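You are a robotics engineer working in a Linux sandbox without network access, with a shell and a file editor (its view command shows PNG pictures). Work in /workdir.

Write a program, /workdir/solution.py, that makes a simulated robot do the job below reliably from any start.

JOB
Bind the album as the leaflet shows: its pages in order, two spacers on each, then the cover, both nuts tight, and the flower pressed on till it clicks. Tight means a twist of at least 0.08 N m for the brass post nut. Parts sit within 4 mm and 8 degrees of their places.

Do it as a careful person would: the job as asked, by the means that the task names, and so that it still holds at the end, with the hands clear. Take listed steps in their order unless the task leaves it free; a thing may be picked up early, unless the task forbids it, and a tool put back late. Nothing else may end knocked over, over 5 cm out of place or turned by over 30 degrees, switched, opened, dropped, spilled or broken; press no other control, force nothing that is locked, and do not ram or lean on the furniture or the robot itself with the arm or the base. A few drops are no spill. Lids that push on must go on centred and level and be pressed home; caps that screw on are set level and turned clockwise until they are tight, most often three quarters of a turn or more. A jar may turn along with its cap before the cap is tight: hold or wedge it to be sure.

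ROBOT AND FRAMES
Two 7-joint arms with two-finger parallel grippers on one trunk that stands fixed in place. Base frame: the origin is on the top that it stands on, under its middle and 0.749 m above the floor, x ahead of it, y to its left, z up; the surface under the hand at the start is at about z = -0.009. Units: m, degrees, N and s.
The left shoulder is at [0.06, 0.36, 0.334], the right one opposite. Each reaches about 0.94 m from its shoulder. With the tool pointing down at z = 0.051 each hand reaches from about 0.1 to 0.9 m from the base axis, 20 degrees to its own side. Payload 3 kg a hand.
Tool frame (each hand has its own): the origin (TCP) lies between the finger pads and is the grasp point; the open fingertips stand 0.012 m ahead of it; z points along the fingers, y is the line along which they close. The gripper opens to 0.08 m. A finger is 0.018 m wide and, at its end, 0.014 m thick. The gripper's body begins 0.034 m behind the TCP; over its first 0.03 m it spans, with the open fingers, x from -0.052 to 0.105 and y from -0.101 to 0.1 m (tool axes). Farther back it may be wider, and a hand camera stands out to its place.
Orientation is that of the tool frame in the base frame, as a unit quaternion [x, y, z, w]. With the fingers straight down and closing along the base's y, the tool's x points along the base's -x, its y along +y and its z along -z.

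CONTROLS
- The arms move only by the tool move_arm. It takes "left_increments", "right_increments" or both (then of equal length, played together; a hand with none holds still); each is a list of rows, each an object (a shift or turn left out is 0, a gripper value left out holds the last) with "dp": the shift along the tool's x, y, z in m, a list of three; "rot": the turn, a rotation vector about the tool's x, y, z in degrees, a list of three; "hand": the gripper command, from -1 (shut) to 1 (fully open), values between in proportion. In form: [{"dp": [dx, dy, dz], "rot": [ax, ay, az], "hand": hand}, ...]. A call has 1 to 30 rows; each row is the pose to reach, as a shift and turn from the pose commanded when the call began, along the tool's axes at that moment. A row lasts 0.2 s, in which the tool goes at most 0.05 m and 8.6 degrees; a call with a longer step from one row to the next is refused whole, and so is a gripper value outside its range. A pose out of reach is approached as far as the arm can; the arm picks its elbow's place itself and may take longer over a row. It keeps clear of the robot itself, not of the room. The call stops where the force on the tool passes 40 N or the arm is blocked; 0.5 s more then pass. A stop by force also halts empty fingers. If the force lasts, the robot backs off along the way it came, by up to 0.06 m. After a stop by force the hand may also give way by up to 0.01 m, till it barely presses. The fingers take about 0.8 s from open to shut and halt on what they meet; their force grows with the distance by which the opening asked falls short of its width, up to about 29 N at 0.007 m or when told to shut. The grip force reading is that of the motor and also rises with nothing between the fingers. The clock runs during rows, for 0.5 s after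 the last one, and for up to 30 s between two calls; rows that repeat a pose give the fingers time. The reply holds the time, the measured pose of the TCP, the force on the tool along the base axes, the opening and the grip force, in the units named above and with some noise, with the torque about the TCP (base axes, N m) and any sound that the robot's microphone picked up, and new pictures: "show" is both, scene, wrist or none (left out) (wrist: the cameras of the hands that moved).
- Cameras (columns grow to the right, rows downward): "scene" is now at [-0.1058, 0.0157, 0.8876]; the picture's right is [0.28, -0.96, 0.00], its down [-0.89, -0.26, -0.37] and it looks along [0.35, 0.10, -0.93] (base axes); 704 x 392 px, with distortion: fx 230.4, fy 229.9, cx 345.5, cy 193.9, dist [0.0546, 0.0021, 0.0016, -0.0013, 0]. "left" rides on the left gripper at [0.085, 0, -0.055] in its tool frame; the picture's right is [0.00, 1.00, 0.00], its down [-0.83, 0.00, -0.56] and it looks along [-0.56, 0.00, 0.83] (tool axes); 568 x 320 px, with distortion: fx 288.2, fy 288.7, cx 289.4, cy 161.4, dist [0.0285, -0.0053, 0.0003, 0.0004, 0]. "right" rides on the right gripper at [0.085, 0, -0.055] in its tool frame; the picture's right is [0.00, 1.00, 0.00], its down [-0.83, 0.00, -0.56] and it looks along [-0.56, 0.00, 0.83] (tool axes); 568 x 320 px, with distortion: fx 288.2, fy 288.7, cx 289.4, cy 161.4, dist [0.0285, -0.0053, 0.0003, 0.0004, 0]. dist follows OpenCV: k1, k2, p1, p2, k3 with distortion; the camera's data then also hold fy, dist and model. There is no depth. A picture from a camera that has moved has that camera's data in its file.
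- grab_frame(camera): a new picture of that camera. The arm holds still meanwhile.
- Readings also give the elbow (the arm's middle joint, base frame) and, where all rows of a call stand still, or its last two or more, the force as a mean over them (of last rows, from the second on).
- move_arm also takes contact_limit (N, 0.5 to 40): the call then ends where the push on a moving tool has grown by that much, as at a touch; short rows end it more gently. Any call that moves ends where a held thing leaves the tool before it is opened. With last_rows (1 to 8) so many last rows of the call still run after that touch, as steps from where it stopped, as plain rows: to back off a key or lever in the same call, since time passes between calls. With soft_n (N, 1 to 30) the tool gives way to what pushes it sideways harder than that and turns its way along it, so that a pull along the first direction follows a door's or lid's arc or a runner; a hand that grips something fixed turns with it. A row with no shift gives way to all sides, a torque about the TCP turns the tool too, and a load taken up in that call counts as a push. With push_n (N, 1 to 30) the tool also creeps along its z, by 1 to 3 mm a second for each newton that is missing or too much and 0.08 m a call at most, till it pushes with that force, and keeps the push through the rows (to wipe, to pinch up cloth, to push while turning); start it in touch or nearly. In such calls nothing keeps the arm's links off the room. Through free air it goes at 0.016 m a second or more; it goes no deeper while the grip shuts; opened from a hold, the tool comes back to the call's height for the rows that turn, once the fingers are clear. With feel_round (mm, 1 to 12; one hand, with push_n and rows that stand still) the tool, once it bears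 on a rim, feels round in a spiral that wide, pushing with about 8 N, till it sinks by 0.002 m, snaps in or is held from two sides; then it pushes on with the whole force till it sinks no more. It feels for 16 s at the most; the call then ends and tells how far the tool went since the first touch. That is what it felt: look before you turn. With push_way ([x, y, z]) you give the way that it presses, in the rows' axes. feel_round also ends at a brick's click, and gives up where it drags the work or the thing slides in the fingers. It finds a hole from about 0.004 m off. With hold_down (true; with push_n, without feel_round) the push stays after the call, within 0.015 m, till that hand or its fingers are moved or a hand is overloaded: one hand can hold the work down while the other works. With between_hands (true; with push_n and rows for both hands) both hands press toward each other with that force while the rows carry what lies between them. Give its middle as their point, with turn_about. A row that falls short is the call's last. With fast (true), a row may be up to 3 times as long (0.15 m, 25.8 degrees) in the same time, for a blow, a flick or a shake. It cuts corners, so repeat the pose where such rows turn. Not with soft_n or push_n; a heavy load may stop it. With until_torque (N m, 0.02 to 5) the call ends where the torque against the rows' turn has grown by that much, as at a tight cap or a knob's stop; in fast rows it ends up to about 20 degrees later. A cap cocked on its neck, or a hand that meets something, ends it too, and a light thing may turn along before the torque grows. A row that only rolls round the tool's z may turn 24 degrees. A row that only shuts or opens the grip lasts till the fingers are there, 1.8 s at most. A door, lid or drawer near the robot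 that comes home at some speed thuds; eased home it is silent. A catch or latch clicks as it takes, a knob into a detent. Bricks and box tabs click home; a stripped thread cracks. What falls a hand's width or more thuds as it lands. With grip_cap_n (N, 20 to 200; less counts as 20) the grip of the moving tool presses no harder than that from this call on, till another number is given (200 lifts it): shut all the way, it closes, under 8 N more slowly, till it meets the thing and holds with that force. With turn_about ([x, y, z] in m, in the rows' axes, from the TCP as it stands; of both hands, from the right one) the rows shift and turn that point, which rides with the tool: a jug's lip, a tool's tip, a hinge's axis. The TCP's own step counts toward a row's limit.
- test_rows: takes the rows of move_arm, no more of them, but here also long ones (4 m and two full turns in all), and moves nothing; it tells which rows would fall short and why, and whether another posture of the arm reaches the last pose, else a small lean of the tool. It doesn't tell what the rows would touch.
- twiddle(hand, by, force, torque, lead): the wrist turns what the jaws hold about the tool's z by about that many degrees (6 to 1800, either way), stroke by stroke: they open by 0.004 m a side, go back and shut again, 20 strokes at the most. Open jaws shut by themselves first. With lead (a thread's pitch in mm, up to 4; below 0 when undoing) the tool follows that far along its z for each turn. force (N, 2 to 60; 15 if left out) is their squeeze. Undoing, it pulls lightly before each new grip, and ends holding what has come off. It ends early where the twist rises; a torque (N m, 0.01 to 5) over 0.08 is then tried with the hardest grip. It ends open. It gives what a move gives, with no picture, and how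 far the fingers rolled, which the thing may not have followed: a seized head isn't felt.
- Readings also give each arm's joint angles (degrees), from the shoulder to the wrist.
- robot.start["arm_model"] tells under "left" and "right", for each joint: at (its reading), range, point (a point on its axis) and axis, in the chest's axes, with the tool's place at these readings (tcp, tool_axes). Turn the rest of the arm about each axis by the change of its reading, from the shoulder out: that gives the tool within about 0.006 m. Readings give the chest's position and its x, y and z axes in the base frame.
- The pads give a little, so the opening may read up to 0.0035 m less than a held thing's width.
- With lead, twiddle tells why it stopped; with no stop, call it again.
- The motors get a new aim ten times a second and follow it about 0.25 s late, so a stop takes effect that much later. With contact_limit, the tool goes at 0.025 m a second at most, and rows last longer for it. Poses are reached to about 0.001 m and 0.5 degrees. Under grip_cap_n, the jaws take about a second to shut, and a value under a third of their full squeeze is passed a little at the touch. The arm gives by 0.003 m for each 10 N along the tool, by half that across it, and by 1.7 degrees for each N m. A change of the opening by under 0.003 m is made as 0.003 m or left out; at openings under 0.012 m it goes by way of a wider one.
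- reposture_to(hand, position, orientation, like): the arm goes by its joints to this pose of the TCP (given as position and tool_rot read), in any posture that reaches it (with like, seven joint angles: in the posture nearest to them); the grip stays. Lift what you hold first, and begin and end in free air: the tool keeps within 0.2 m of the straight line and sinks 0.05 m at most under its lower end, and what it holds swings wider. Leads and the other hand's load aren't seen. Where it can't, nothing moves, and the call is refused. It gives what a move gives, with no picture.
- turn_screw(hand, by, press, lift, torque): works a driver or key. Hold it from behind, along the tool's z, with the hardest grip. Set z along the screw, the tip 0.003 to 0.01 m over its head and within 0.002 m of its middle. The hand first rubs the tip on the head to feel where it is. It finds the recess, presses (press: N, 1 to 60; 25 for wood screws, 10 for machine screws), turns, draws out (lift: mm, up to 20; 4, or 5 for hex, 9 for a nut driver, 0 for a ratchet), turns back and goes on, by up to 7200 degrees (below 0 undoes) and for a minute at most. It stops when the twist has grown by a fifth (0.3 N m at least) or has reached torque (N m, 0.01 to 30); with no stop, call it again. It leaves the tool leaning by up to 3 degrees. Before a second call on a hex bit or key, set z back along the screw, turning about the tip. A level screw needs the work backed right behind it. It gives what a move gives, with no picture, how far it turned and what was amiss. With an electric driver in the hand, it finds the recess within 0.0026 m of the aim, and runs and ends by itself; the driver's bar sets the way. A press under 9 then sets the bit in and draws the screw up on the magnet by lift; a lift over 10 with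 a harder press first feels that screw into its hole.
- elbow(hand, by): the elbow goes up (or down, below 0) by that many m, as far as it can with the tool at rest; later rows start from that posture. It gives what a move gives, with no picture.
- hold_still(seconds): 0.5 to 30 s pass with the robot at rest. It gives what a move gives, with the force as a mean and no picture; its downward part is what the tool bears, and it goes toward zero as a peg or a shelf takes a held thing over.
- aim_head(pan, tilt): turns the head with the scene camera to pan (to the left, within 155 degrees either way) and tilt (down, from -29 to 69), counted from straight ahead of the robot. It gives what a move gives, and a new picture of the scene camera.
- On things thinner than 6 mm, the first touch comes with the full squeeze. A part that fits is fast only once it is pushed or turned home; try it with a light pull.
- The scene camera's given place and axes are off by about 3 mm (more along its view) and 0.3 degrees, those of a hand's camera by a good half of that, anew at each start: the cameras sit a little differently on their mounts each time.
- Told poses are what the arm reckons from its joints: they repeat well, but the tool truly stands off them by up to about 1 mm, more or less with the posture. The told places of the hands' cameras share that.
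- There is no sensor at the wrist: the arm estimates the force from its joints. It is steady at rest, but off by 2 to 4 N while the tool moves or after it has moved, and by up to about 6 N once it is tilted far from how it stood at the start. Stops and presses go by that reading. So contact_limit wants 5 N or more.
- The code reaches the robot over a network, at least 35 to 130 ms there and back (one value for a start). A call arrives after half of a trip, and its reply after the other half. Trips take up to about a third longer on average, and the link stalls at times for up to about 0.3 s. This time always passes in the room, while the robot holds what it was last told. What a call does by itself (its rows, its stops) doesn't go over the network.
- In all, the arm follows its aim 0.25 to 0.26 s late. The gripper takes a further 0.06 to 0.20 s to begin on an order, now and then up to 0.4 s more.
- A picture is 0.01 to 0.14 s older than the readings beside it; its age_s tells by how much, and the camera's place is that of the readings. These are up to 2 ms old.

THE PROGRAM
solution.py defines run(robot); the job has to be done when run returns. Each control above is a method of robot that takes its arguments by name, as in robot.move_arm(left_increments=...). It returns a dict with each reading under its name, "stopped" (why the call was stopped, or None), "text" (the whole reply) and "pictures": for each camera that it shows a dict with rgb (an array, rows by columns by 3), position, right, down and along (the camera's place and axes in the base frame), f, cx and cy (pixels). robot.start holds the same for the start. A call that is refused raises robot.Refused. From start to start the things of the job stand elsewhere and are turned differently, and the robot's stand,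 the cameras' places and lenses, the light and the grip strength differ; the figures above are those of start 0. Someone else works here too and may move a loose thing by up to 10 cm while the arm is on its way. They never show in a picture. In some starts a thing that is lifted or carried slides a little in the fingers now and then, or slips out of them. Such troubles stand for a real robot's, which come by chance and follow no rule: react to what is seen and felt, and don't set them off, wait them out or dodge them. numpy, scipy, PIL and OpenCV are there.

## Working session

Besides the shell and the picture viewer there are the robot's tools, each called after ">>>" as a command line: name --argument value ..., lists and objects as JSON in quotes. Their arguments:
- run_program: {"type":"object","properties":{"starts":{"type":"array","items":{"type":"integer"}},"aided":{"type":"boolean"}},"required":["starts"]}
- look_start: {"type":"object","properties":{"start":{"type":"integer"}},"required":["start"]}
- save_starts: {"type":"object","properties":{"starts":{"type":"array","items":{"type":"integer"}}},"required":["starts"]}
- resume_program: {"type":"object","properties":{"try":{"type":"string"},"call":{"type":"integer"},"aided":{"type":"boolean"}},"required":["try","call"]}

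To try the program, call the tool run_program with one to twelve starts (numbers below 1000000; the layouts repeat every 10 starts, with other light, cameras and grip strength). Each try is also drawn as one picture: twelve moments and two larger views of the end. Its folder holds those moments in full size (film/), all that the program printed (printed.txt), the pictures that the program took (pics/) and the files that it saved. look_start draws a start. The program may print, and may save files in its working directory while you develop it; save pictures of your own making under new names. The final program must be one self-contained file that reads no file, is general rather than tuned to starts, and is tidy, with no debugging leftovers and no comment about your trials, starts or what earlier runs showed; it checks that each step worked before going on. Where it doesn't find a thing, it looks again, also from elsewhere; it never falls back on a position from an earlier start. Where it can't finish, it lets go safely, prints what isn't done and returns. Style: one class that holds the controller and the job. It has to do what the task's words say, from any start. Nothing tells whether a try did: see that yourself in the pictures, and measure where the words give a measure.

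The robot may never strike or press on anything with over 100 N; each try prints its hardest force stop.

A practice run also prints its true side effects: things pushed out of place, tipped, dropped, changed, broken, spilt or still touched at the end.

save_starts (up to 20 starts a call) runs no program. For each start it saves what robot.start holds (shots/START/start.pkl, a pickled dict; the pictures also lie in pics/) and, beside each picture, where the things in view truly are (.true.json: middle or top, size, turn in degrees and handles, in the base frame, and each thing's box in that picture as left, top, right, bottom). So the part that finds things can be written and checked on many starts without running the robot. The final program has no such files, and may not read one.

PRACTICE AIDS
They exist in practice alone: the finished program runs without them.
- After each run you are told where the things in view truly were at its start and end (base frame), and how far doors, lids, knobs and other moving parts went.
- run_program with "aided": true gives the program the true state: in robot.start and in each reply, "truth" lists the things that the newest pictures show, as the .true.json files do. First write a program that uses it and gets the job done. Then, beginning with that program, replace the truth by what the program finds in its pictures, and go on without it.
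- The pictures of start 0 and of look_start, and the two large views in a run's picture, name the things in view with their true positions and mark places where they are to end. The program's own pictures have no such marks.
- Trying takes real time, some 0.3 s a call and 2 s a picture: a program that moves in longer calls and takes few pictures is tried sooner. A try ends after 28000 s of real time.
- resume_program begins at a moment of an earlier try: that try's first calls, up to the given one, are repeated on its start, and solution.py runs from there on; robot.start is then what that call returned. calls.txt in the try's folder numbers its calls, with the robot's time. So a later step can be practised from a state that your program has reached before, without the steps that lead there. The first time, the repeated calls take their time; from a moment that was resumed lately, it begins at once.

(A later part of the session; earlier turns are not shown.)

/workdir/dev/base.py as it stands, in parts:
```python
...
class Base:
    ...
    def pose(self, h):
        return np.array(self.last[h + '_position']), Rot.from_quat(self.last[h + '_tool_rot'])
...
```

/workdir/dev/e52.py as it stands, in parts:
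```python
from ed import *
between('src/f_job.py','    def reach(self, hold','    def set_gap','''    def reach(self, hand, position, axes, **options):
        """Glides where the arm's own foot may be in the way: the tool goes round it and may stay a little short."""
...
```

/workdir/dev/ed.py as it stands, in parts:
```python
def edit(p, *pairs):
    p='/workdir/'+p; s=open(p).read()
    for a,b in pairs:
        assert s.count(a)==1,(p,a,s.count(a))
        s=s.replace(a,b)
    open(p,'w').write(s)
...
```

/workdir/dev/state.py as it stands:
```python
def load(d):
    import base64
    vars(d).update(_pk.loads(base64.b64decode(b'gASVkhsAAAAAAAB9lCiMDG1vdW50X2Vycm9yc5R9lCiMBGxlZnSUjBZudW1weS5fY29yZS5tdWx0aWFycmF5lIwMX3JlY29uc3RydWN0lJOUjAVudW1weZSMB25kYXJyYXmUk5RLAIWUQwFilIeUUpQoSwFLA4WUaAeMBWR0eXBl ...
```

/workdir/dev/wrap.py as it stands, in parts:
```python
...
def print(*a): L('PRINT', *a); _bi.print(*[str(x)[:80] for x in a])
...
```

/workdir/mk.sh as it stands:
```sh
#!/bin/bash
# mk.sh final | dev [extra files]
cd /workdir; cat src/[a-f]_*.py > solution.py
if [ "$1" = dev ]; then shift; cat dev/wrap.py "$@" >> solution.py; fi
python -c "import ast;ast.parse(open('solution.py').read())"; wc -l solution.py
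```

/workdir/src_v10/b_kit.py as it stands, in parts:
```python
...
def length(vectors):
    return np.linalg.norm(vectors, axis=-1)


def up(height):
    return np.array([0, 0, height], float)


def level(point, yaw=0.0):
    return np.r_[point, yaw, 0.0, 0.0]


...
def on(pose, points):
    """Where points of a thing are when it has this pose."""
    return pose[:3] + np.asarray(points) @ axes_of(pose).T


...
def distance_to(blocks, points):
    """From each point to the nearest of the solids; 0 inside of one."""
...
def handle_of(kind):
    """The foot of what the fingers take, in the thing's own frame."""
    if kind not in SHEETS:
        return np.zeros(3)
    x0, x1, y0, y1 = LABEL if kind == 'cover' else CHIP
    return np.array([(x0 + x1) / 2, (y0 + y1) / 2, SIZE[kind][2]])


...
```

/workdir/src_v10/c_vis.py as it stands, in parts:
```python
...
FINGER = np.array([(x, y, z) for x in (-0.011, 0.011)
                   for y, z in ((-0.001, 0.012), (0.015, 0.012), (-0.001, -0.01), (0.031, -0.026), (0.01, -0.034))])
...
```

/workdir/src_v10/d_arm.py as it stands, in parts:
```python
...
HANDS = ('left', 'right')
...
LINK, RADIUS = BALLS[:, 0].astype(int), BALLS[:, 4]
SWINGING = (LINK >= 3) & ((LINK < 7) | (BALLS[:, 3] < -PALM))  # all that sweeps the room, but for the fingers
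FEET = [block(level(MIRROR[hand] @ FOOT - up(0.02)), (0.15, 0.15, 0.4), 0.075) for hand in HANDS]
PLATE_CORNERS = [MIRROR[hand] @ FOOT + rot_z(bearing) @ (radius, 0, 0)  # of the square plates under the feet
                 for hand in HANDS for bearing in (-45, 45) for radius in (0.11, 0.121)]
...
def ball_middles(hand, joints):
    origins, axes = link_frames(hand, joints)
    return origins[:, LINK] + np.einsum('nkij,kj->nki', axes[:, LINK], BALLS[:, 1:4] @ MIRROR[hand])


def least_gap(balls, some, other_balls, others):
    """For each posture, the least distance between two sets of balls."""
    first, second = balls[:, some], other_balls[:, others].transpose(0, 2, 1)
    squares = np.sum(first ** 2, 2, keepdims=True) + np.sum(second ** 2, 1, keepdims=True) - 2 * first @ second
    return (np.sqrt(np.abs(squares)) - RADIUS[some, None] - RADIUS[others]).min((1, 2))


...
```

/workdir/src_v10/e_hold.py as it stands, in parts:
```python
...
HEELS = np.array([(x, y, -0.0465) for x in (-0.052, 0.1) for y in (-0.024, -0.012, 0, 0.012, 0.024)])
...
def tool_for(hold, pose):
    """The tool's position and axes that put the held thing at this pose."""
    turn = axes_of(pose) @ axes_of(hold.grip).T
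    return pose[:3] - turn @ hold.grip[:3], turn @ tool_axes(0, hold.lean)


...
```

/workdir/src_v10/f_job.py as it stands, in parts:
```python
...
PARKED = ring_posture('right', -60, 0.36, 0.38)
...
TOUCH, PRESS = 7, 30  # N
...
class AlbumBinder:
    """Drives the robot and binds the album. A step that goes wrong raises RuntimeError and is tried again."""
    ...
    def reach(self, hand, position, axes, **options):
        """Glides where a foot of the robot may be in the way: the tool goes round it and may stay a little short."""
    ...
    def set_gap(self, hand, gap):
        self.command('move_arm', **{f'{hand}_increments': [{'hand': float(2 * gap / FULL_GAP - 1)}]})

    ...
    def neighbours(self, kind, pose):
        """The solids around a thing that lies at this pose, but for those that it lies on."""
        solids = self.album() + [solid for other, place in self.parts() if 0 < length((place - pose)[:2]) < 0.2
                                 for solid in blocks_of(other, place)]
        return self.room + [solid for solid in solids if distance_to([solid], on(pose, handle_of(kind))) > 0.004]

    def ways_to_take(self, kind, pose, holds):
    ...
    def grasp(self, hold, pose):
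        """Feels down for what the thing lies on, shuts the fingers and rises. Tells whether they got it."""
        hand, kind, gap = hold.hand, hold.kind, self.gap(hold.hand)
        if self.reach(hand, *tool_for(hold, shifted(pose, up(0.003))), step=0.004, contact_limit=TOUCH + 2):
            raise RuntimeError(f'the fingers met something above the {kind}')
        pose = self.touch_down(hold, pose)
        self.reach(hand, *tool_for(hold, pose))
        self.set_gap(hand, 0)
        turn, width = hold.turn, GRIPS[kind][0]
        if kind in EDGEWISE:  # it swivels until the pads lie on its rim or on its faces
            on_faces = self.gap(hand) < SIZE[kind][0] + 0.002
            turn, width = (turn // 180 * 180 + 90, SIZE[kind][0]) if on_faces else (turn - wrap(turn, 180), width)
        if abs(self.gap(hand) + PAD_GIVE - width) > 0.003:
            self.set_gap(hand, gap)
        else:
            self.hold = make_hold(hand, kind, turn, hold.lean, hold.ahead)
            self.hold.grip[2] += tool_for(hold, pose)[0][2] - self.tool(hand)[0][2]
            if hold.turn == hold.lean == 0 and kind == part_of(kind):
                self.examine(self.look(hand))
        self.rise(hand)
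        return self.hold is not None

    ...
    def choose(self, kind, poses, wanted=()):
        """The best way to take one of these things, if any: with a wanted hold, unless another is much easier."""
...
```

```bash
cd /workdir && python - <<'E'
L=[l.split() for l in open('runs/049_start403/calls.txt')]
s=''.join({'move_arm':'m','reposture_to':'R','grab_frame':'g','twiddle':'T','aim_head':'H'}[l[3]] for l in L)
import re
print([(m.start()+1,m.end()) for m in re.finditer(r'(R+g){6}',s)])
for i in range(0,len(s),100): print(i+1,s[i:i+100])
print([l for l in L if len(l)>4][:5])
E
grep -h "STOP" runs/0{29,31,37,48}_*/log.txt | sed 's/.*STOP//; s/[0-9.]\+/N/g' | sort | uniq -c | sort -rn | cut -c1-260 | head; grep -h -B1 "STOP.*\(passed\|over\)" runs/0{37,48}_*/log.txt | cut -c1-420 | head -12
```

```text
[(10, 21), (24, 35), (164, 175), (178, 191), (476, 488), (491, 504), (752, 765), (768, 780), (987, 999), (1002, 1015)]
1 mmmmRRRRmRgRgRgRgRgRgRmRgRgRgRgRgRgRHRRmmmmmmRRRmgmgmmmmgmRRmmmmmRRRRmgmgRmgmgmmmmgmRgmmmmgmmmRmgmgR
101 mgmgmmmmgmRmgmgmmmmgmmmRgRmgmgmmmmgmRRmgmgmmmmgmmmgRRRmgmgmmRRmRgRgRgRgRgRgRmRgRRgRRgRgRgRgRRRmgmgmm
201 mmmmRRmmmmmmRRRRmgmgRRmgmgmmmmgmRgmmmmgmmmRmgmgRRmgmgmmmmgmRRmgmgmmmmgmmmmmgmmmRgRmgmgmmmmgmRRmgmgmm
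301 mmgmmmmmgmmmgRRmgmgRRmgmgmmmmgmRRgmmmmgmmmRmgmgRRRRmgmgmmmmgmRmgmgmmmmgmmmmmgmmmmmgmmmmmgmmmmmgmmmmm
401 gmmmgRRRmgmgmmmmgmRmgmgmmmmgmmmgRRRmgmgmmmmgmRRmmmmmRRRRmgmgRmgmgmmmmgmmRRmRgRgRgRgRgRRgRmRgRgRRgRgR
501 gRRgRRRmgmgRmgmgmmmmgmRgmmmmgmmmRmgmgRmgmgmmmmgmRRmgmgmmmmgmmmgRRmgmgmmmmmmRmmmmmmRmgmgmmmmgmRRRmgmg
601 mmmmgmmmmmgmmmgRRRmgmgmmmmmmRmmmmmmRRRRmgmgRmgmgmmmmgmRgmmmmgmmmRmgmgRRRmgmgmmmmmmRmmmmmmRRRRmgmgmmm
701 mgmRRmgmgmmmmgmmmgRRRmgmmmgmmmmmmmmmmmmmmmmmmmmmRRmRgRgRRgRgRRgRgRmRgRgRgRgRRgRgRRRmgmgmmmmmmRRmmmmm
801 mRRRRmgmgmmmmgmRRmgmgmmmmgmmmgRRmgmgRmgmgmmmmgmRgmmmmgmmmmgmgRRRRmgmgmmmmgmRmgmgmmmmTmmRmgmgmmmTmTmm
901 RmgmgRmgmgmmmmgmRmmmmmRRRRmgmgmmmmgmRRmgmgmmmmTmmRmgmgmmmTmTmmRmgmgRRmgmgmmmmmmRmmmRRmRgRgRgRgRgRRgR
1001 mRgRRgRgRgRRgRgRRRmgmgmmmmgmRmgmgmmmmgmmmgmgmmmmRR
[]
   1192  stopped in row N (left hand): the force on the tool changed by as much as was asked; the commanded pose now lies on the row's line, as far along as the tool got
   1083  stopped in row N (right hand): the force on the tool changed by as much as was asked; the commanded pose now lies on the row's line, as far along as the tool got
     84  the twist at the wrist rose to the torque asked for
     14  stopped in row N (right hand): the force on the tool passed its limit at N N (the readings are from after the stop); the commanded pose is now the measured one
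     12  stopped in row N (left hand): the held thing left the tool; the commanded pose is now the measured one
      6  stopped in row N (right hand): the held thing left the tool; the commanded pose is now the measured one
      5  stopped (right hand): the held thing left the tool; the commanded pose is now the measured one
      4  stopped in row N (left hand): the force on the tool passed its limit at N N (the readings are from after the stop); the commanded pose is now the measured one
      4  stopped (left hand): the held thing left the tool; the commanded pose is now the measured one
  #560 move_arm right {'contact_limit': 9, 'n': 7, 'dp': [-0.5, 0.1, 26.4], 'rot': [-0.1, 0.1, 0.1]} t 792.3 [175.3  -4.3  12.1] F [-0.6, 1.3, 0.7] T 0.07 gap 0.0259 q [ 71  21   0 157  -3   2  14]  
  #561 move_arm right {'contact_limit': 7, 'n': 12, 'dp': [0.2, 0.1, 11.2], 'rot': [0.0, 0.2, 0.1]} t 794.3 [175.7  -4.2   7.9] F [-0.5, 1.6, 0.5] T 0.01 gap 0.0259 q [ 71  22   0 157  -3   1  14] TEXT stopped in row 7 (right hand): the force on the tool passed its limit at 40 N (the readings are from after the stop); the commanded pose is now the measured one STOP stopped in row 7 (right hand): the force on the tool
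--
  #364 move_arm right {'contact_limit': 9, 'n': 7, 'dp': [-4.9, 0.4, 26.7], 'rot': [0.1, -0.1, 0.0]} t 567.5 [ 324.6 -409.9   12.6] F [-0.1, -0.2, 0.7] T 0.05 gap 0.0262 q [-17  14   3 166 -16  15   3]  
  #365 move_arm right {'contact_limit': 7, 'n': 11, 'dp': [-3.0, 0.5, 10.6], 'rot': [0.1, -0.1, 0.0]} t 569.4 [ 324.8 -409.7    8.6] F [-0.1, -0.4, 0.6] T -0.09 gap 0.0262 q [-16  16   2 165 -17  14   4] TEXT stopped in row 7 (right hand): the force on the tool passed its limit at 40 N (the readings are from after the stop); the commanded pose is now the measured one STOP stopped in row 7 (right hand): the force on t
--
  #368 move_arm right {'contact_limit': 9, 'n': 7, 'dp': [-0.4, 0.4, 27.2], 'rot': [-0.3, -0.3, -0.2]} t 599.3 [ 363.  -519.4   10.2] F [-2.4, 0.5, 0.9] T 0.05 gap 0.0264 q [-28  20   0 162  -2  -2   4]  
  #369 move_arm right {'contact_limit': 7, 'n': 11, 'dp': [-0.1, -0.1, 10.8], 'rot': [0.0, 0.1, -0.2]} t 601.1 [ 362.4 -519.1    6.4] F [-0.8, -1.2, 2.5] T 0.03 gap 0.0264 q [-28  21   0 162  -2  -3   4] TEXT stopped in row 6 (right hand): the force on the tool passed its limit at 40 N (the readings are from after the stop); the commanded pose is now the measured one STOP stopped in row 6 (right hand): the force on t
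--
  #532 move_arm right {'contact_limit': 9, 'n': 7, 'dp': [-1.3, 0.9, 26.6], 'rot': [-0.0, -0.1, -0.2]} t 831.5 [ 400.6 -474.6   10.8] F [-0.4, -1.1, 1.3] T 0.2 gap 0.0256 q [-16  20   0 159  10   0 -11]  
  #533 move_arm right {'contact_limit': 7, 'n': 12, 'dp': [-0.0, -0.0, 11.4], 'rot': [-0.0, -0.1, -0.2]} t 833.6 [ 401.  -475.1    6.1] F [-1.2, 0.5, 0.4] T 0.03 gap 0.0256 q [-16  22   0 159  10   0 -11] TEXT stopped in row 8 (right hand): the force on the tool passed its limit at 40 N (the readings are from after the stop); the commanded pose is now the measured one STOP stopped in row 8 (right hand): the force on 
--
```

```bash
cd /workdir && cmp final_049.py runs/049_start403/solution.py && cat > solution.py <<'E'
def run(robot):
    print(robot.start['text'][:900])
E
sed -n 720,750p runs/049_start403/calls.txt | awk '{printf "%s:%s ",$1,$2}'
```

```text
720:1151.4 721:1155.4 722:1156.6 723:1156.6 724:1158.2 725:1159.0 726:1159.8 727:1159.8 728:1160.8 729:1161.6 730:1163.6 731:1167.2 732:1168.3 733:1169.7 734:1171.2 735:1172.2 736:1173.0 737:1173.8 738:1174.6 739:1175.4 740:1176.2 741:1176.9 742:1177.7 743:1178.5 744:1179.3 745:1180.0 746:1180.8 747:1181.8 748:1183.5 749:1187.6 750:1188.7 
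```

>>> resume_program --try "049_start403" --call 748 --aided true

```text
start 403: the program ran to its end; ended at 1184 s after 0 calls; force stops 1, the hardest at 64 N; side effects: none; picture: runs/051_start403/film.png
truly, at the start (base frame, m): pink album page middle [0.495, 0.648, 0.003], turned 13.0 degrees; brown spacer middle [0.381, 0.362, 0.001], turned -61.0 degrees; yellow album page middle [0.239, 0.438, 0.003], turned 19.0 degrees; green album page middle [0.401, -0.19, 0.003], turned 13.0 degrees; brown spacer middle [0.259, -0.106, 0.001], turned -160.0 degrees; blue album page middle [0.303, 0.666, 0.003], turned 18.0 degrees; orange album page middle [0.445, 0.448, 0.003], turned -93.0 degrees; brown spacer middle [0.438, 0.163, 0.001], turned -104.0 degrees; teal front cover middle [0.354, 0.063, 0.003], turned 61.0 degrees; brass post nut middle [0.209, -0.126, 0.003], turned 34.0 degrees; brass post nut middle [0.257, -0.171, 0.003], turned 96.0 degrees; white flower middle [0.149, -0.251, 0.002], turned -100.0 degrees; album leaflet middle [0.595, 0.229, 0.13], turned -94.0 degrees; teal back board middle [0.341, 0.248, 0.035], turned -96.0 degrees
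truly, at the end (base frame, m): pink album page middle [0.342, 0.248, 0.011], turned -97.0 degrees; brown spacer middle [0.373, 0.296, 0.022], turned -22.0 degrees; brown spacer middle [0.172, 0.313, 0.001], turned 127.0 degrees; orange album page middle [0.342, 0.248, 0.052], turned -97.0 degrees; brown spacer middle [0.322, 0.303, 0.012], turned 158.0 degrees; brass post nut middle [0.209, -0.126, 0.003], turned 34.0 degrees; brass post nut middle [0.257, -0.171, 0.003], turned 96.0 degrees; white flower middle [0.149, -0.251, 0.002], turned -100.0 degrees; teal back board middle [0.341, 0.248, 0.035], turned -96.0 degrees; teal shadow case middle [0.232, -0.715, 0.028], turned -96.0 degrees; shadow box leaflet middle [0.475, -0.743, 0.13], turned -96.0 degrees; album leaflet middle [0.595, 0.229, 0.13], turned -94.0 degrees; white glazed frame middle [0.261, -0.459, 0.003], turned -95.0 degrees
time: 1183.5
left_position: [0.2037, 0.1952, 0.1124]
left_tool_rot: [0.548, 0.714, 0.266, -0.346]
left_force: [-0.8, 2.0, 0.1]
left_wrist_torque: [-0.19, 0.02, 0.02]
left_finger_gap: 0.0796
left_grasp_force: 0.1
left_joint angles: [55.1, 4.9, 3.9, 155.2, -13.5, 71.2, -5.4]
left_elbow: [0.118, 0.2679, 0.642]
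right_position: [0.2398, -0.6718, 0.3803]
right_tool_rot: [0.499, 0.866, -0.001, 0.003]
right_force: [0.0, 1.5, 0.5]
right_wrist_torque: [0.1, -0.08, 0.03]
right_finger_gap: 0.0258
right_grasp_force: 0.0
right_joint angles: [-58.3, -35.9, -1.5, 145.6, -0.8, 70.1, 0.7]
right_elbow: [-0.0039, -0.2601, 0.638]
left joints allow a turn about the tool's z of: [200.0, -120.0]
chest position: [0.0002, 0.0001, 0.334]
chest axes: [[1.0, 0.0, 0.0], [0.0, 1.0, 0.0], [0.0, 0.0, 1.0]]
head pan, tilt: [0.1, 66.1]
stops so far: 1, the hardest at 64 N
```

>>> resume_program --try "049_start403" --call 726 --aided true

```text
start 403: the program ran to its end; ended at 1160 s after 0 calls; force stops 0; side effects: none; picture: runs/052_start403/film.png
truly, at the start (base frame, m): pink album page middle [0.495, 0.648, 0.003], turned 13.0 degrees; brown spacer middle [0.381, 0.362, 0.001], turned -61.0 degrees; yellow album page middle [0.239, 0.438, 0.003], turned 19.0 degrees; green album page middle [0.401, -0.19, 0.003], turned 13.0 degrees; brown spacer middle [0.259, -0.106, 0.001], turned -160.0 degrees; blue album page middle [0.303, 0.666, 0.003], turned 18.0 degrees; orange album page middle [0.445, 0.448, 0.003], turned -93.0 degrees; brown spacer middle [0.438, 0.163, 0.001], turned -104.0 degrees; teal front cover middle [0.354, 0.063, 0.003], turned 61.0 degrees; brass post nut middle [0.209, -0.126, 0.003], turned 34.0 degrees; brass post nut middle [0.257, -0.171, 0.003], turned 96.0 degrees; white flower middle [0.149, -0.251, 0.002], turned -100.0 degrees; album leaflet middle [0.595, 0.229, 0.13], turned -94.0 degrees; teal back board middle [0.341, 0.248, 0.035], turned -96.0 degrees
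truly, at the end (base frame, m): pink album page middle [0.342, 0.248, 0.011], turned -97.0 degrees; brown spacer middle [0.373, 0.296, 0.022], turned -22.0 degrees; orange album page middle [0.342, 0.248, 0.052], turned -97.0 degrees; brown spacer middle [0.322, 0.303, 0.012], turned 158.0 degrees; teal front cover middle [0.354, 0.063, 0.003], turned 61.0 degrees; brass post nut middle [0.209, -0.126, 0.003], turned 34.0 degrees; brass post nut middle [0.257, -0.171, 0.003], turned 96.0 degrees; white flower middle [0.149, -0.251, 0.002], turned -100.0 degrees; teal back board middle [0.341, 0.248, 0.035], turned -96.0 degrees; teal shadow case middle [0.232, -0.715, 0.028], turned -96.0 degrees; shadow box leaflet middle [0.475, -0.743, 0.13], turned -96.0 degrees; album leaflet middle [0.595, 0.229, 0.13], turned -94.0 degrees; white glazed frame middle [0.261, -0.459, 0.003], turned -95.0 degrees
time: 1159.8
left_position: [0.1812, 0.276, 0.0425]
left_tool_rot: [0.548, 0.711, 0.265, -0.351]
left_force: [-3.2, 1.8, 1.3]
left_wrist_torque: [-0.28, -0.24, -0.19]
left_finger_gap: 0.0798
left_grasp_force: 0.1
left_joint angles: [51.2, 13.6, 0.5, 165.7, -22.9, 52.9, -0.8]
left_elbow: [0.156, 0.2389, 0.622]
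right_position: [0.2398, -0.6717, 0.3803]
right_tool_rot: [0.499, 0.866, -0.001, 0.003]
right_force: [0.0, 1.1, 0.0]
right_wrist_torque: [0.14, -0.15, 0.1]
right_finger_gap: 0.0258
right_grasp_force: 0.0
right_joint angles: [-58.3, -35.9, -1.5, 145.6, -0.8, 70.1, 0.7]
right_elbow: [-0.0039, -0.2601, 0.638]
left joints allow a turn about the tool's z of: [0.0, -100.0]
chest position: [0.0002, 0.0001, 0.334]
chest axes: [[1.0, 0.0, 0.0], [0.0, 1.0, 0.0], [0.0, 0.0, 1.0]]
head pan, tilt: [0.1, 66.1]
```

```bash
cd /workdir && cp solution.py dev/probe.py && cp final_049.py solution.py && wc -l solution.py
```

```text
1605 solution.py
```

```bash
cd /workdir && cat > solution.py <<'E'
def run(robot):
    print('\n'.join(l for l in robot.start['text'].split('\n') if not l.startswith(('right', 'chest', 'head'))))
E
grep -n "PICK left spacer turn 0 lean 52" runs/0{29,31,37,48,50}_*/log.txt | cut -c1-170
```

```text
runs/037_start122/log.txt:871:PICK left spacer turn 0 lean 52 [ 71.6  -14.64  -4.6  345.     0.     0.  ] cost 2.87 [call 530 t 737.3 cpu 105]
runs/037_start124/log.txt:415:PICK left spacer turn 0 lean 52 [323.57 335.92 -10.02  90.     0.     0.  ] cost 3.63 [call 266 t 483.7 cpu 152]
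runs/037_start132/log.txt:895:PICK left spacer turn 0 lean 52 [ 71.59 -14.24  -4.7  345.     0.     0.  ] cost 2.88 [call 542 t 803.0 cpu 175]
runs/048_start294/log.txt:393:PICK left spacer turn 0 lean 52 [324.36 334.56  -2.06  90.     0.     0.  ] cost 3.68 [call 252 t 441.7 cpu 107]
```

>>> resume_program --try "049_start403" --call 731 --aided true

```text
start 403: the program ran to its end; ended at 1167 s after 0 calls; force stops 0; side effects: none; picture: runs/053_start403/film.png
truly, at the start (base frame, m): pink album page middle [0.495, 0.648, 0.003], turned 13.0 degrees; brown spacer middle [0.381, 0.362, 0.001], turned -61.0 degrees; yellow album page middle [0.239, 0.438, 0.003], turned 19.0 degrees; green album page middle [0.401, -0.19, 0.003], turned 13.0 degrees; brown spacer middle [0.259, -0.106, 0.001], turned -160.0 degrees; blue album page middle [0.303, 0.666, 0.003], turned 18.0 degrees; orange album page middle [0.445, 0.448, 0.003], turned -93.0 degrees; brown spacer middle [0.438, 0.163, 0.001], turned -104.0 degrees; teal front cover middle [0.354, 0.063, 0.003], turned 61.0 degrees; brass post nut middle [0.209, -0.126, 0.003], turned 34.0 degrees; brass post nut middle [0.257, -0.171, 0.003], turned 96.0 degrees; white flower middle [0.149, -0.251, 0.002], turned -100.0 degrees; album leaflet middle [0.595, 0.229, 0.13], turned -94.0 degrees; teal back board middle [0.341, 0.248, 0.035], turned -96.0 degrees
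truly, at the end (base frame, m): pink album page middle [0.342, 0.248, 0.011], turned -97.0 degrees; yellow album page middle [0.342, 0.248, 0.021], turned -96.0 degrees; brown spacer middle [0.199, 0.313, 0.001], turned 134.0 degrees; orange album page middle [0.342, 0.248, 0.052], turned -97.0 degrees; teal front cover middle [0.354, 0.063, 0.003], turned 61.0 degrees; brass post nut middle [0.209, -0.126, 0.003], turned 34.0 degrees; brass post nut middle [0.257, -0.171, 0.003], turned 96.0 degrees; white flower middle [0.149, -0.251, 0.002], turned -100.0 degrees; teal back board middle [0.341, 0.248, 0.035], turned -96.0 degrees; teal shadow case middle [0.232, -0.715, 0.028], turned -96.0 degrees; shadow box leaflet middle [0.475, -0.743, 0.13], turned -96.0 degrees; album leaflet middle [0.595, 0.229, 0.13], turned -94.0 degrees; white glazed frame middle [0.261, -0.459, 0.003], turned -95.0 degrees
time: 1167.2
left_position: [0.1795, 0.2872, 0.0118]
left_tool_rot: [0.547, 0.713, 0.267, -0.348]
left_force: [-1.3, 2.0, 1.7]
left_wrist_torque: [-0.24, -0.16, -0.13]
left_finger_gap: 0.0798
left_grasp_force: 0.4
left_joint angles: [53.1, 21.2, -3.0, 164.8, -26.2, 46.2, 2.2]
left_elbow: [0.178, 0.2099, 0.599]
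left joints allow a turn about the tool's z of: [10.0, -10.0]
stopped in row 15 (left hand): the force on the tool changed by as much as was asked; the commanded pose now lies on the row's line, as far along as the tool got
```

```bash
cd /workdir && cp solution.py dev/probe.py && cp final_049.py solution.py && wc -l solution.py
```

```text
1605 solution.py
```

```bash
cd /workdir && cp dev/probe.py solution.py
```

```text
(no output)
```

>>> resume_program --try "049_start403" --call 733 --aided true

```text
start 403: the program ran to its end; ended at 1170 s after 0 calls; force stops 1, the hardest at 64 N; side effects: none; picture: runs/054_start403/film.png
truly, at the start (base frame, m): pink album page middle [0.495, 0.648, 0.003], turned 13.0 degrees; brown spacer middle [0.381, 0.362, 0.001], turned -61.0 degrees; yellow album page middle [0.239, 0.438, 0.003], turned 19.0 degrees; green album page middle [0.401, -0.19, 0.003], turned 13.0 degrees; brown spacer middle [0.259, -0.106, 0.001], turned -160.0 degrees; blue album page middle [0.303, 0.666, 0.003], turned 18.0 degrees; orange album page middle [0.445, 0.448, 0.003], turned -93.0 degrees; brown spacer middle [0.438, 0.163, 0.001], turned -104.0 degrees; teal front cover middle [0.354, 0.063, 0.003], turned 61.0 degrees; brass post nut middle [0.209, -0.126, 0.003], turned 34.0 degrees; brass post nut middle [0.257, -0.171, 0.003], turned 96.0 degrees; white flower middle [0.149, -0.251, 0.002], turned -100.0 degrees; album leaflet middle [0.595, 0.229, 0.13], turned -94.0 degrees; teal back board middle [0.341, 0.248, 0.035], turned -96.0 degrees
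truly, at the end (base frame, m): brown spacer middle [0.172, 0.313, 0.001], turned 127.0 degrees; orange album page middle [0.342, 0.248, 0.052], turned -97.0 degrees; teal front cover middle [0.354, 0.063, 0.003], turned 61.0 degrees; brass post nut middle [0.209, -0.126, 0.003], turned 34.0 degrees; brass post nut middle [0.257, -0.171, 0.003], turned 96.0 degrees; white flower middle [0.149, -0.251, 0.002], turned -100.0 degrees; teal shadow case middle [0.232, -0.715, 0.028], turned -96.0 degrees; shadow box leaflet middle [0.475, -0.743, 0.13], turned -96.0 degrees; album leaflet middle [0.595, 0.229, 0.13], turned -94.0 degrees; white glazed frame middle [0.261, -0.459, 0.003], turned -95.0 degrees
time: 1169.7
left_position: [0.1771, 0.2958, 0.0118]
left_tool_rot: [0.547, 0.713, 0.266, -0.347]
left_force: [-3.0, 2.0, 1.6]
left_mean force: [-2.76, 2.0, 1.69]
left_wrist_torque: [-0.29, -0.28, -0.22]
left_finger_gap: 0.0
left_grasp_force: 19.9
left_joint angles: [52.9, 20.9, -3.8, 166.1, -27.6, 45.0, 2.6]
left_elbow: [0.1789, 0.2119, 0.6001]
left joints allow a turn about the tool's z of: [0.0, 0.0]
stops so far: 1, the hardest at 64 N
```

```bash
cd /workdir && cp final_049.py solution.py && wc -l solution.py
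```

```text
1605 solution.py
```

View /workdir/runs/053_start403/film.png

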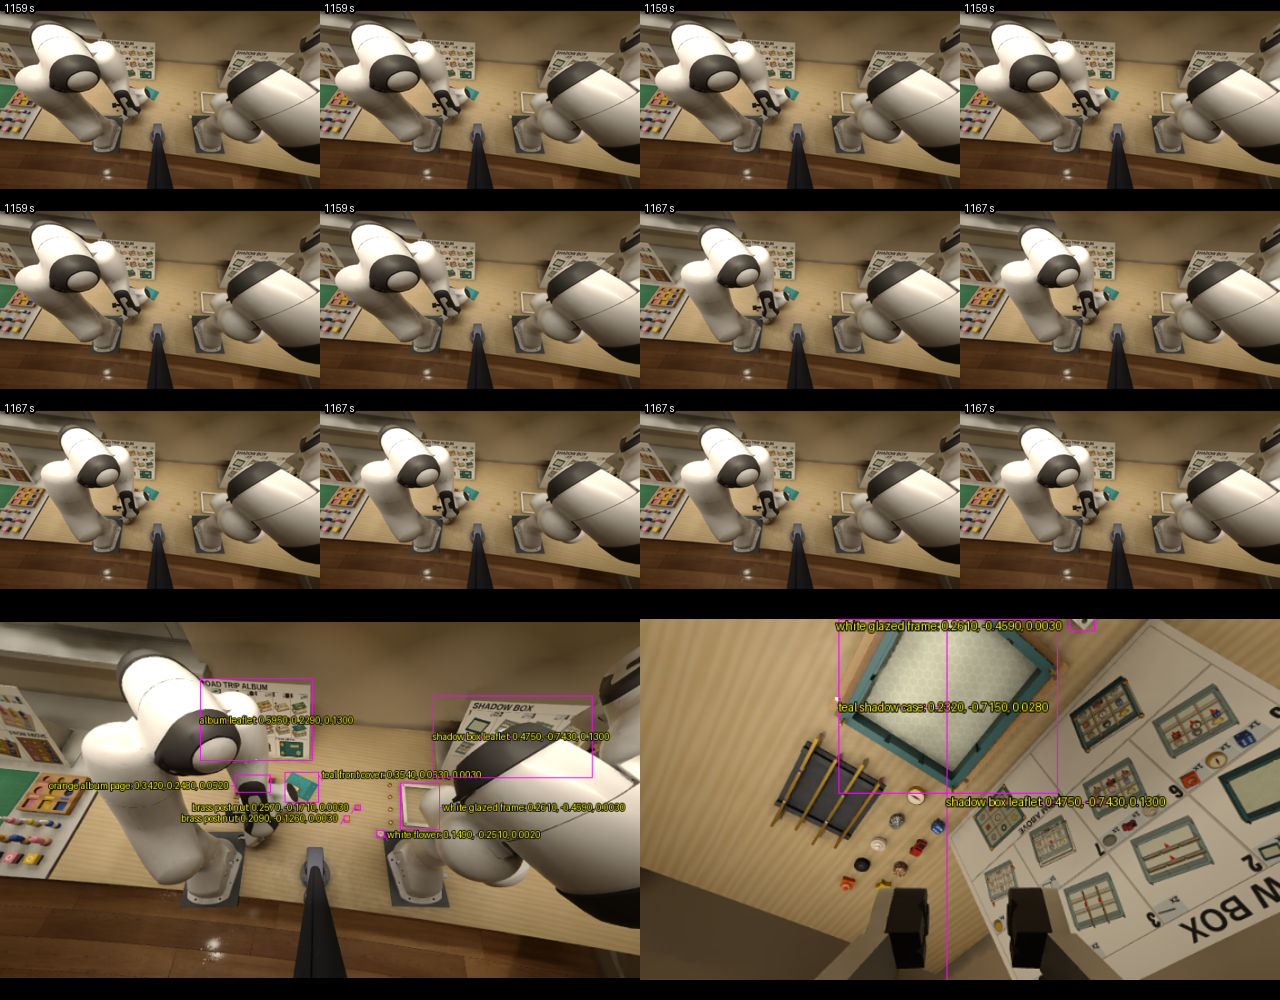

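```bash
cd /workdir/dev && cat > w76.py <<'E'
from w import *
R=Rotation.from_quat([0.547,0.713,0.266,-0.347]).as_matrix(); print(R)
for p in ([0.1795,0.2872,0.0118],[0.1771,0.2958,0.0118]):
    for s in (1,-1):
        P=p+((FINGER+(0,.04,0))*(9/11,s,1))@R.T
        d=length(P[:,:2]-(0.06,0.36)); i=d.argmin(); print(s,'nearest to foot axis',P[i]*1000,round(d[i]*1000,1),'lowest',P[P[:,2].argmin()]*1000)
    H=p+HEELS@R.T; print('heel',H[H[:,2].argmin()]*1000)
for q in ([53.1,21.2,-3.0,164.8,-26.2,46.2,2.2],[52.9,20.9,-3.8,166.1,-27.6,45.0,2.6]):
    b=ball_middles('left',np.array([q])); print(least_gap(b,SWINGING&(LINK>=5),b,LINK<=2))
E
python w76.py; cd ..; grep -h "^PICK left spacer" runs/0{29_start73,31_start103,37_start123,48_start123,48_start293,50_start403}/log.txt | grep "\[ *\(19\|20\)[0-9]\.[0-9]* *3[01]" | cut -c1-130
```

```text
[[-0.16   0.966 -0.204]
 [ 0.596  0.259  0.76 ]
 [ 0.787 -0.    -0.617]]
1 nearest to foot axis [213.281 311.791  11.463] 160.7 lowest [231.61  305.206  -2.704]
-1 nearest to foot axis [122.493 287.432  11.492] 95.8 lowest [140.821 280.847  -2.676]
heel [220.474 227.084  -0.422]
1 nearest to foot axis [210.881 320.391  11.463] 156.0 lowest [229.21  313.806  -2.704]
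-1 nearest to foot axis [120.093 296.032  11.492] 87.8 lowest [138.421 289.447  -2.676]
heel [218.074 235.684  -0.422]
[0.049]
[0.042]
PICK left spacer turn 0 lean 38 [200.12 312.14  -7.6  330.     0.     0.  ] cost 2.83 [call 576 t 907.9 cpu 124]
PICK left spacer turn 0 lean 38 [200.1  313.03  -0.55   0.     0.     0.  ] cost 2.45 [call 581 t 919.7 cpu 124]
PICK left spacer turn 0 lean 38 [199.77 312.42  -4.9   15.     0.     0.  ] cost 3.44 [call 479 t 799.9 cpu 172]
PICK left spacer turn 0 lean 38 [199.96 312.55  -4.9   15.     0.     0.  ] cost 3.87 [call 578 t 917.5 cpu 138]
PICK left spacer turn 0 lean 38 [198.64 313.11  -5.7   15.     0.     0.  ] cost 4.21 [call 645 t 1007.8 cpu 213]
PICK left spacer turn 0 lean 38 [198.86 311.67  -2.65  15.     0.     0.  ] cost 4.24 [call 692 t 1121.2 cpu 237]
```

```bash
cd /workdir && python - <<'E'
import sys; sys.path.insert(0,'dev')
from ed import *
edit('src/f_job.py',
 ("""        self.reach(hand, *tool_for(hold, pose))
        self.set_gap(hand, 0)
""","""        self.reach(hand, *tool_for(hold, pose), step=0.002, contact_limit=2 * TOUCH)
        self.set_gap(hand, 0)
"""),
 ("""        return self.room + [solid for solid in solids if distance_to([solid], on(pose, handle_of(kind))) > 0.004]
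""","""        return self.room + FEET + [one for one in solids if distance_to([one], on(pose, handle_of(kind))) > 0.004]
"""))
E
./mk.sh final; cd dev; (OMP_NUM_THREADS=1 python mock.py 0 1 2 3 4 > m1.txt 2>&1 & OMP_NUM_THREADS=1 python mock.py 5 6 7 8 9 > m2.txt 2>&1; wait); cat m1.txt m2.txt | sed 's/\[[^]]*\]//g' | awk '/^L/{printf "%s %s:",$1,$2; for(i=7;i<=NF;i++) if($i ~ /\//) printf " %s",$i; print ""; next}{print}'
```

```text
1605 solution.py
The album is bound.
L 0: yel:l288/55(1.5) blu:l240/46(0.3) spa:r/-15(0.5) ora:l90/15(0.2) spa:l/38(0.2) spa:r/38(0.2)
The album is bound.
L 1: spa:r/28(0.1) blu:r210/-15(0.1) spa:r/28(0.3) spa:r/28(0.4) spa:r/38(0.8) spa:r/28(2.6) nut:r/28(0.2) flo:r/-25(0.6)
The album is bound.
L 2: yel:l/28(0.4) blu:l60/28(0.4) spa:l/52(2.7) nut:l/-15(0.0) flo:l/-15(0.3)
The album is bound.
L 3: yel:l/28(0.3) spa:l/46(0.9) spa:r/-15(0.8) spa:l/38(4.6) flo:l/-25(1.1)
The album is bound.
L 4: spa:l/28(0.8) spa:l/15(0.5) yel:l216/55(2.0) spa:l/55(3.6) ora:l270/15(0.2) nut:l/-15(0.4) nut:l/46(1.4)
The album is bound.
L 5: spa:r/15(0.0) blu:l/38(0.3) spa:l/-15(0.5) spa:l/-15(0.4) spa:r/52(0.8) nut:r/38(0.2)
The album is bound.
L 6: spa:l/28(2.9) yel:l216/52(0.5) spa:r/-15(0.8) spa:l/15(0.8) spa:l/38(0.9) spa:l/52(1.7)
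The album is bound.
L 7: yel:l216/52(0.5) blu:l330/28(0.1) spa:l/-15(0.5) ora:r/-15(0.8) spa:l/-15(0.8) spa:l/38(0.4)
The album is bound.
L 8: gre:r180/15(0.2) spa:r/28(0.1) spa:r/38(0.1) spa:r/38(0.2) ora:l180/38(0.4) spa:l/-15(1.0) spa:r/38(0.4) cov:r/38(0.3) nut:r/15(0.1) nut:r/52(3.7)
The album is bound.
L 9: pin:r90/-15(0.5) spa:r/38(1.1) spa:l/-15(0.6) spa:r/28(0.4) spa:r/28(0.1) spa:r/46(0.4) nut:r/28(0.4) nut:r/28(1.0) flo:r/15(0.0)
```

```bash
cd /workdir/dev && grep -h "^FEEL_FOR\|^ADD spacer" ../runs/048_start126/log.txt | tail -4 | cut -c1-100; cat > w77.py <<'E'
from w import *
import os
f=sorted(glob.glob('/workdir/runs/048_start126/state_*.pkl'),key=lambda p:int(p.split('_')[-1][:-4]))
st=[s for s in (pickle.load(open(p,'rb')) for p in f) if s['done']==14][-1]
start=pickle.load(open('/workdir/shots/6/start.pkl','rb'))
b=AlbumBinder(SimpleNamespace(start=start)); vars(b).update(st)
for h in HANDS: b.reading[f'{h}_joint angles']=PARKED
new=b.neighbours
for name,nb in (('old',lambda k,p:[s for s in new(k,p) if not any(s is x for x in FEET)]),('new',new)):
    b.neighbours=nb
    for seed in (0,1):
        b.dice=np.random.default_rng(seed); out=[]
        for c in PLATE_CORNERS:
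            w=b.choose('spacer',[level(c+up(b.table))])
            out.append('-' if not w else f'{w.hold.hand[0]}/{w.hold.lean} y{w.pose[3]:.0f} g{w.hold.gap*1000:.0f} c{w.cost:.1f}')
        print(name,out)
E
OMP_NUM_THREADS=1 python w77.py
```

```text
ADD spacer [-52. -26.  52.] [call 623 t 964.4 cpu 146]
ADD spacer [-52. -26.  52.] [call 623 t 964.4 cpu 149]
ADD spacer [-52. -26.  52.] [call 654 t 1007.5 cpu 186]
FEEL_FOR_SPACER [call 654 t 1007.5 cpu 186]
old ['l/52 y345 g80 c1.5', 'l/52 y345 g80 c0.9', 'l/52 y75 g80 c1.7', 'l/52 y60 g80 c0.7', '-', '-', '-', '-']
old ['l/52 y345 g80 c1.5', 'l/52 y345 g80 c0.9', 'l/52 y15 g80 c1.5', 'l/52 y60 g80 c0.7', '-', '-', '-', '-']
new ['l/52 y345 g80 c2.2', 'l/52 y345 g80 c0.9', 'l/52 y75 g80 c2.5', 'l/52 y60 g80 c0.7', '-', '-', '-', '-']
new ['l/52 y345 g80 c2.2', 'l/52 y345 g80 c0.9', 'l/52 y15 g80 c2.2', 'l/52 y60 g80 c0.7', '-', '-', '-', '-']
```

```bash
cd /workdir && cp -r src src_v11 && ./mk.sh final && diff final_049.py solution.py; awk 'length > 120' solution.py | wc -l
```

```text
1605 solution.py
1035c1035
<         return self.room + [solid for solid in solids if distance_to([solid], on(pose, handle_of(kind))) > 0.004]
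---
>         return self.room + FEET + [one for one in solids if distance_to([one], on(pose, handle_of(kind))) > 0.004]
1285c1285
<         self.reach(hand, *tool_for(hold, pose))
---
>         self.reach(hand, *tool_for(hold, pose), step=0.002, contact_limit=2 * TOUCH)
0
```

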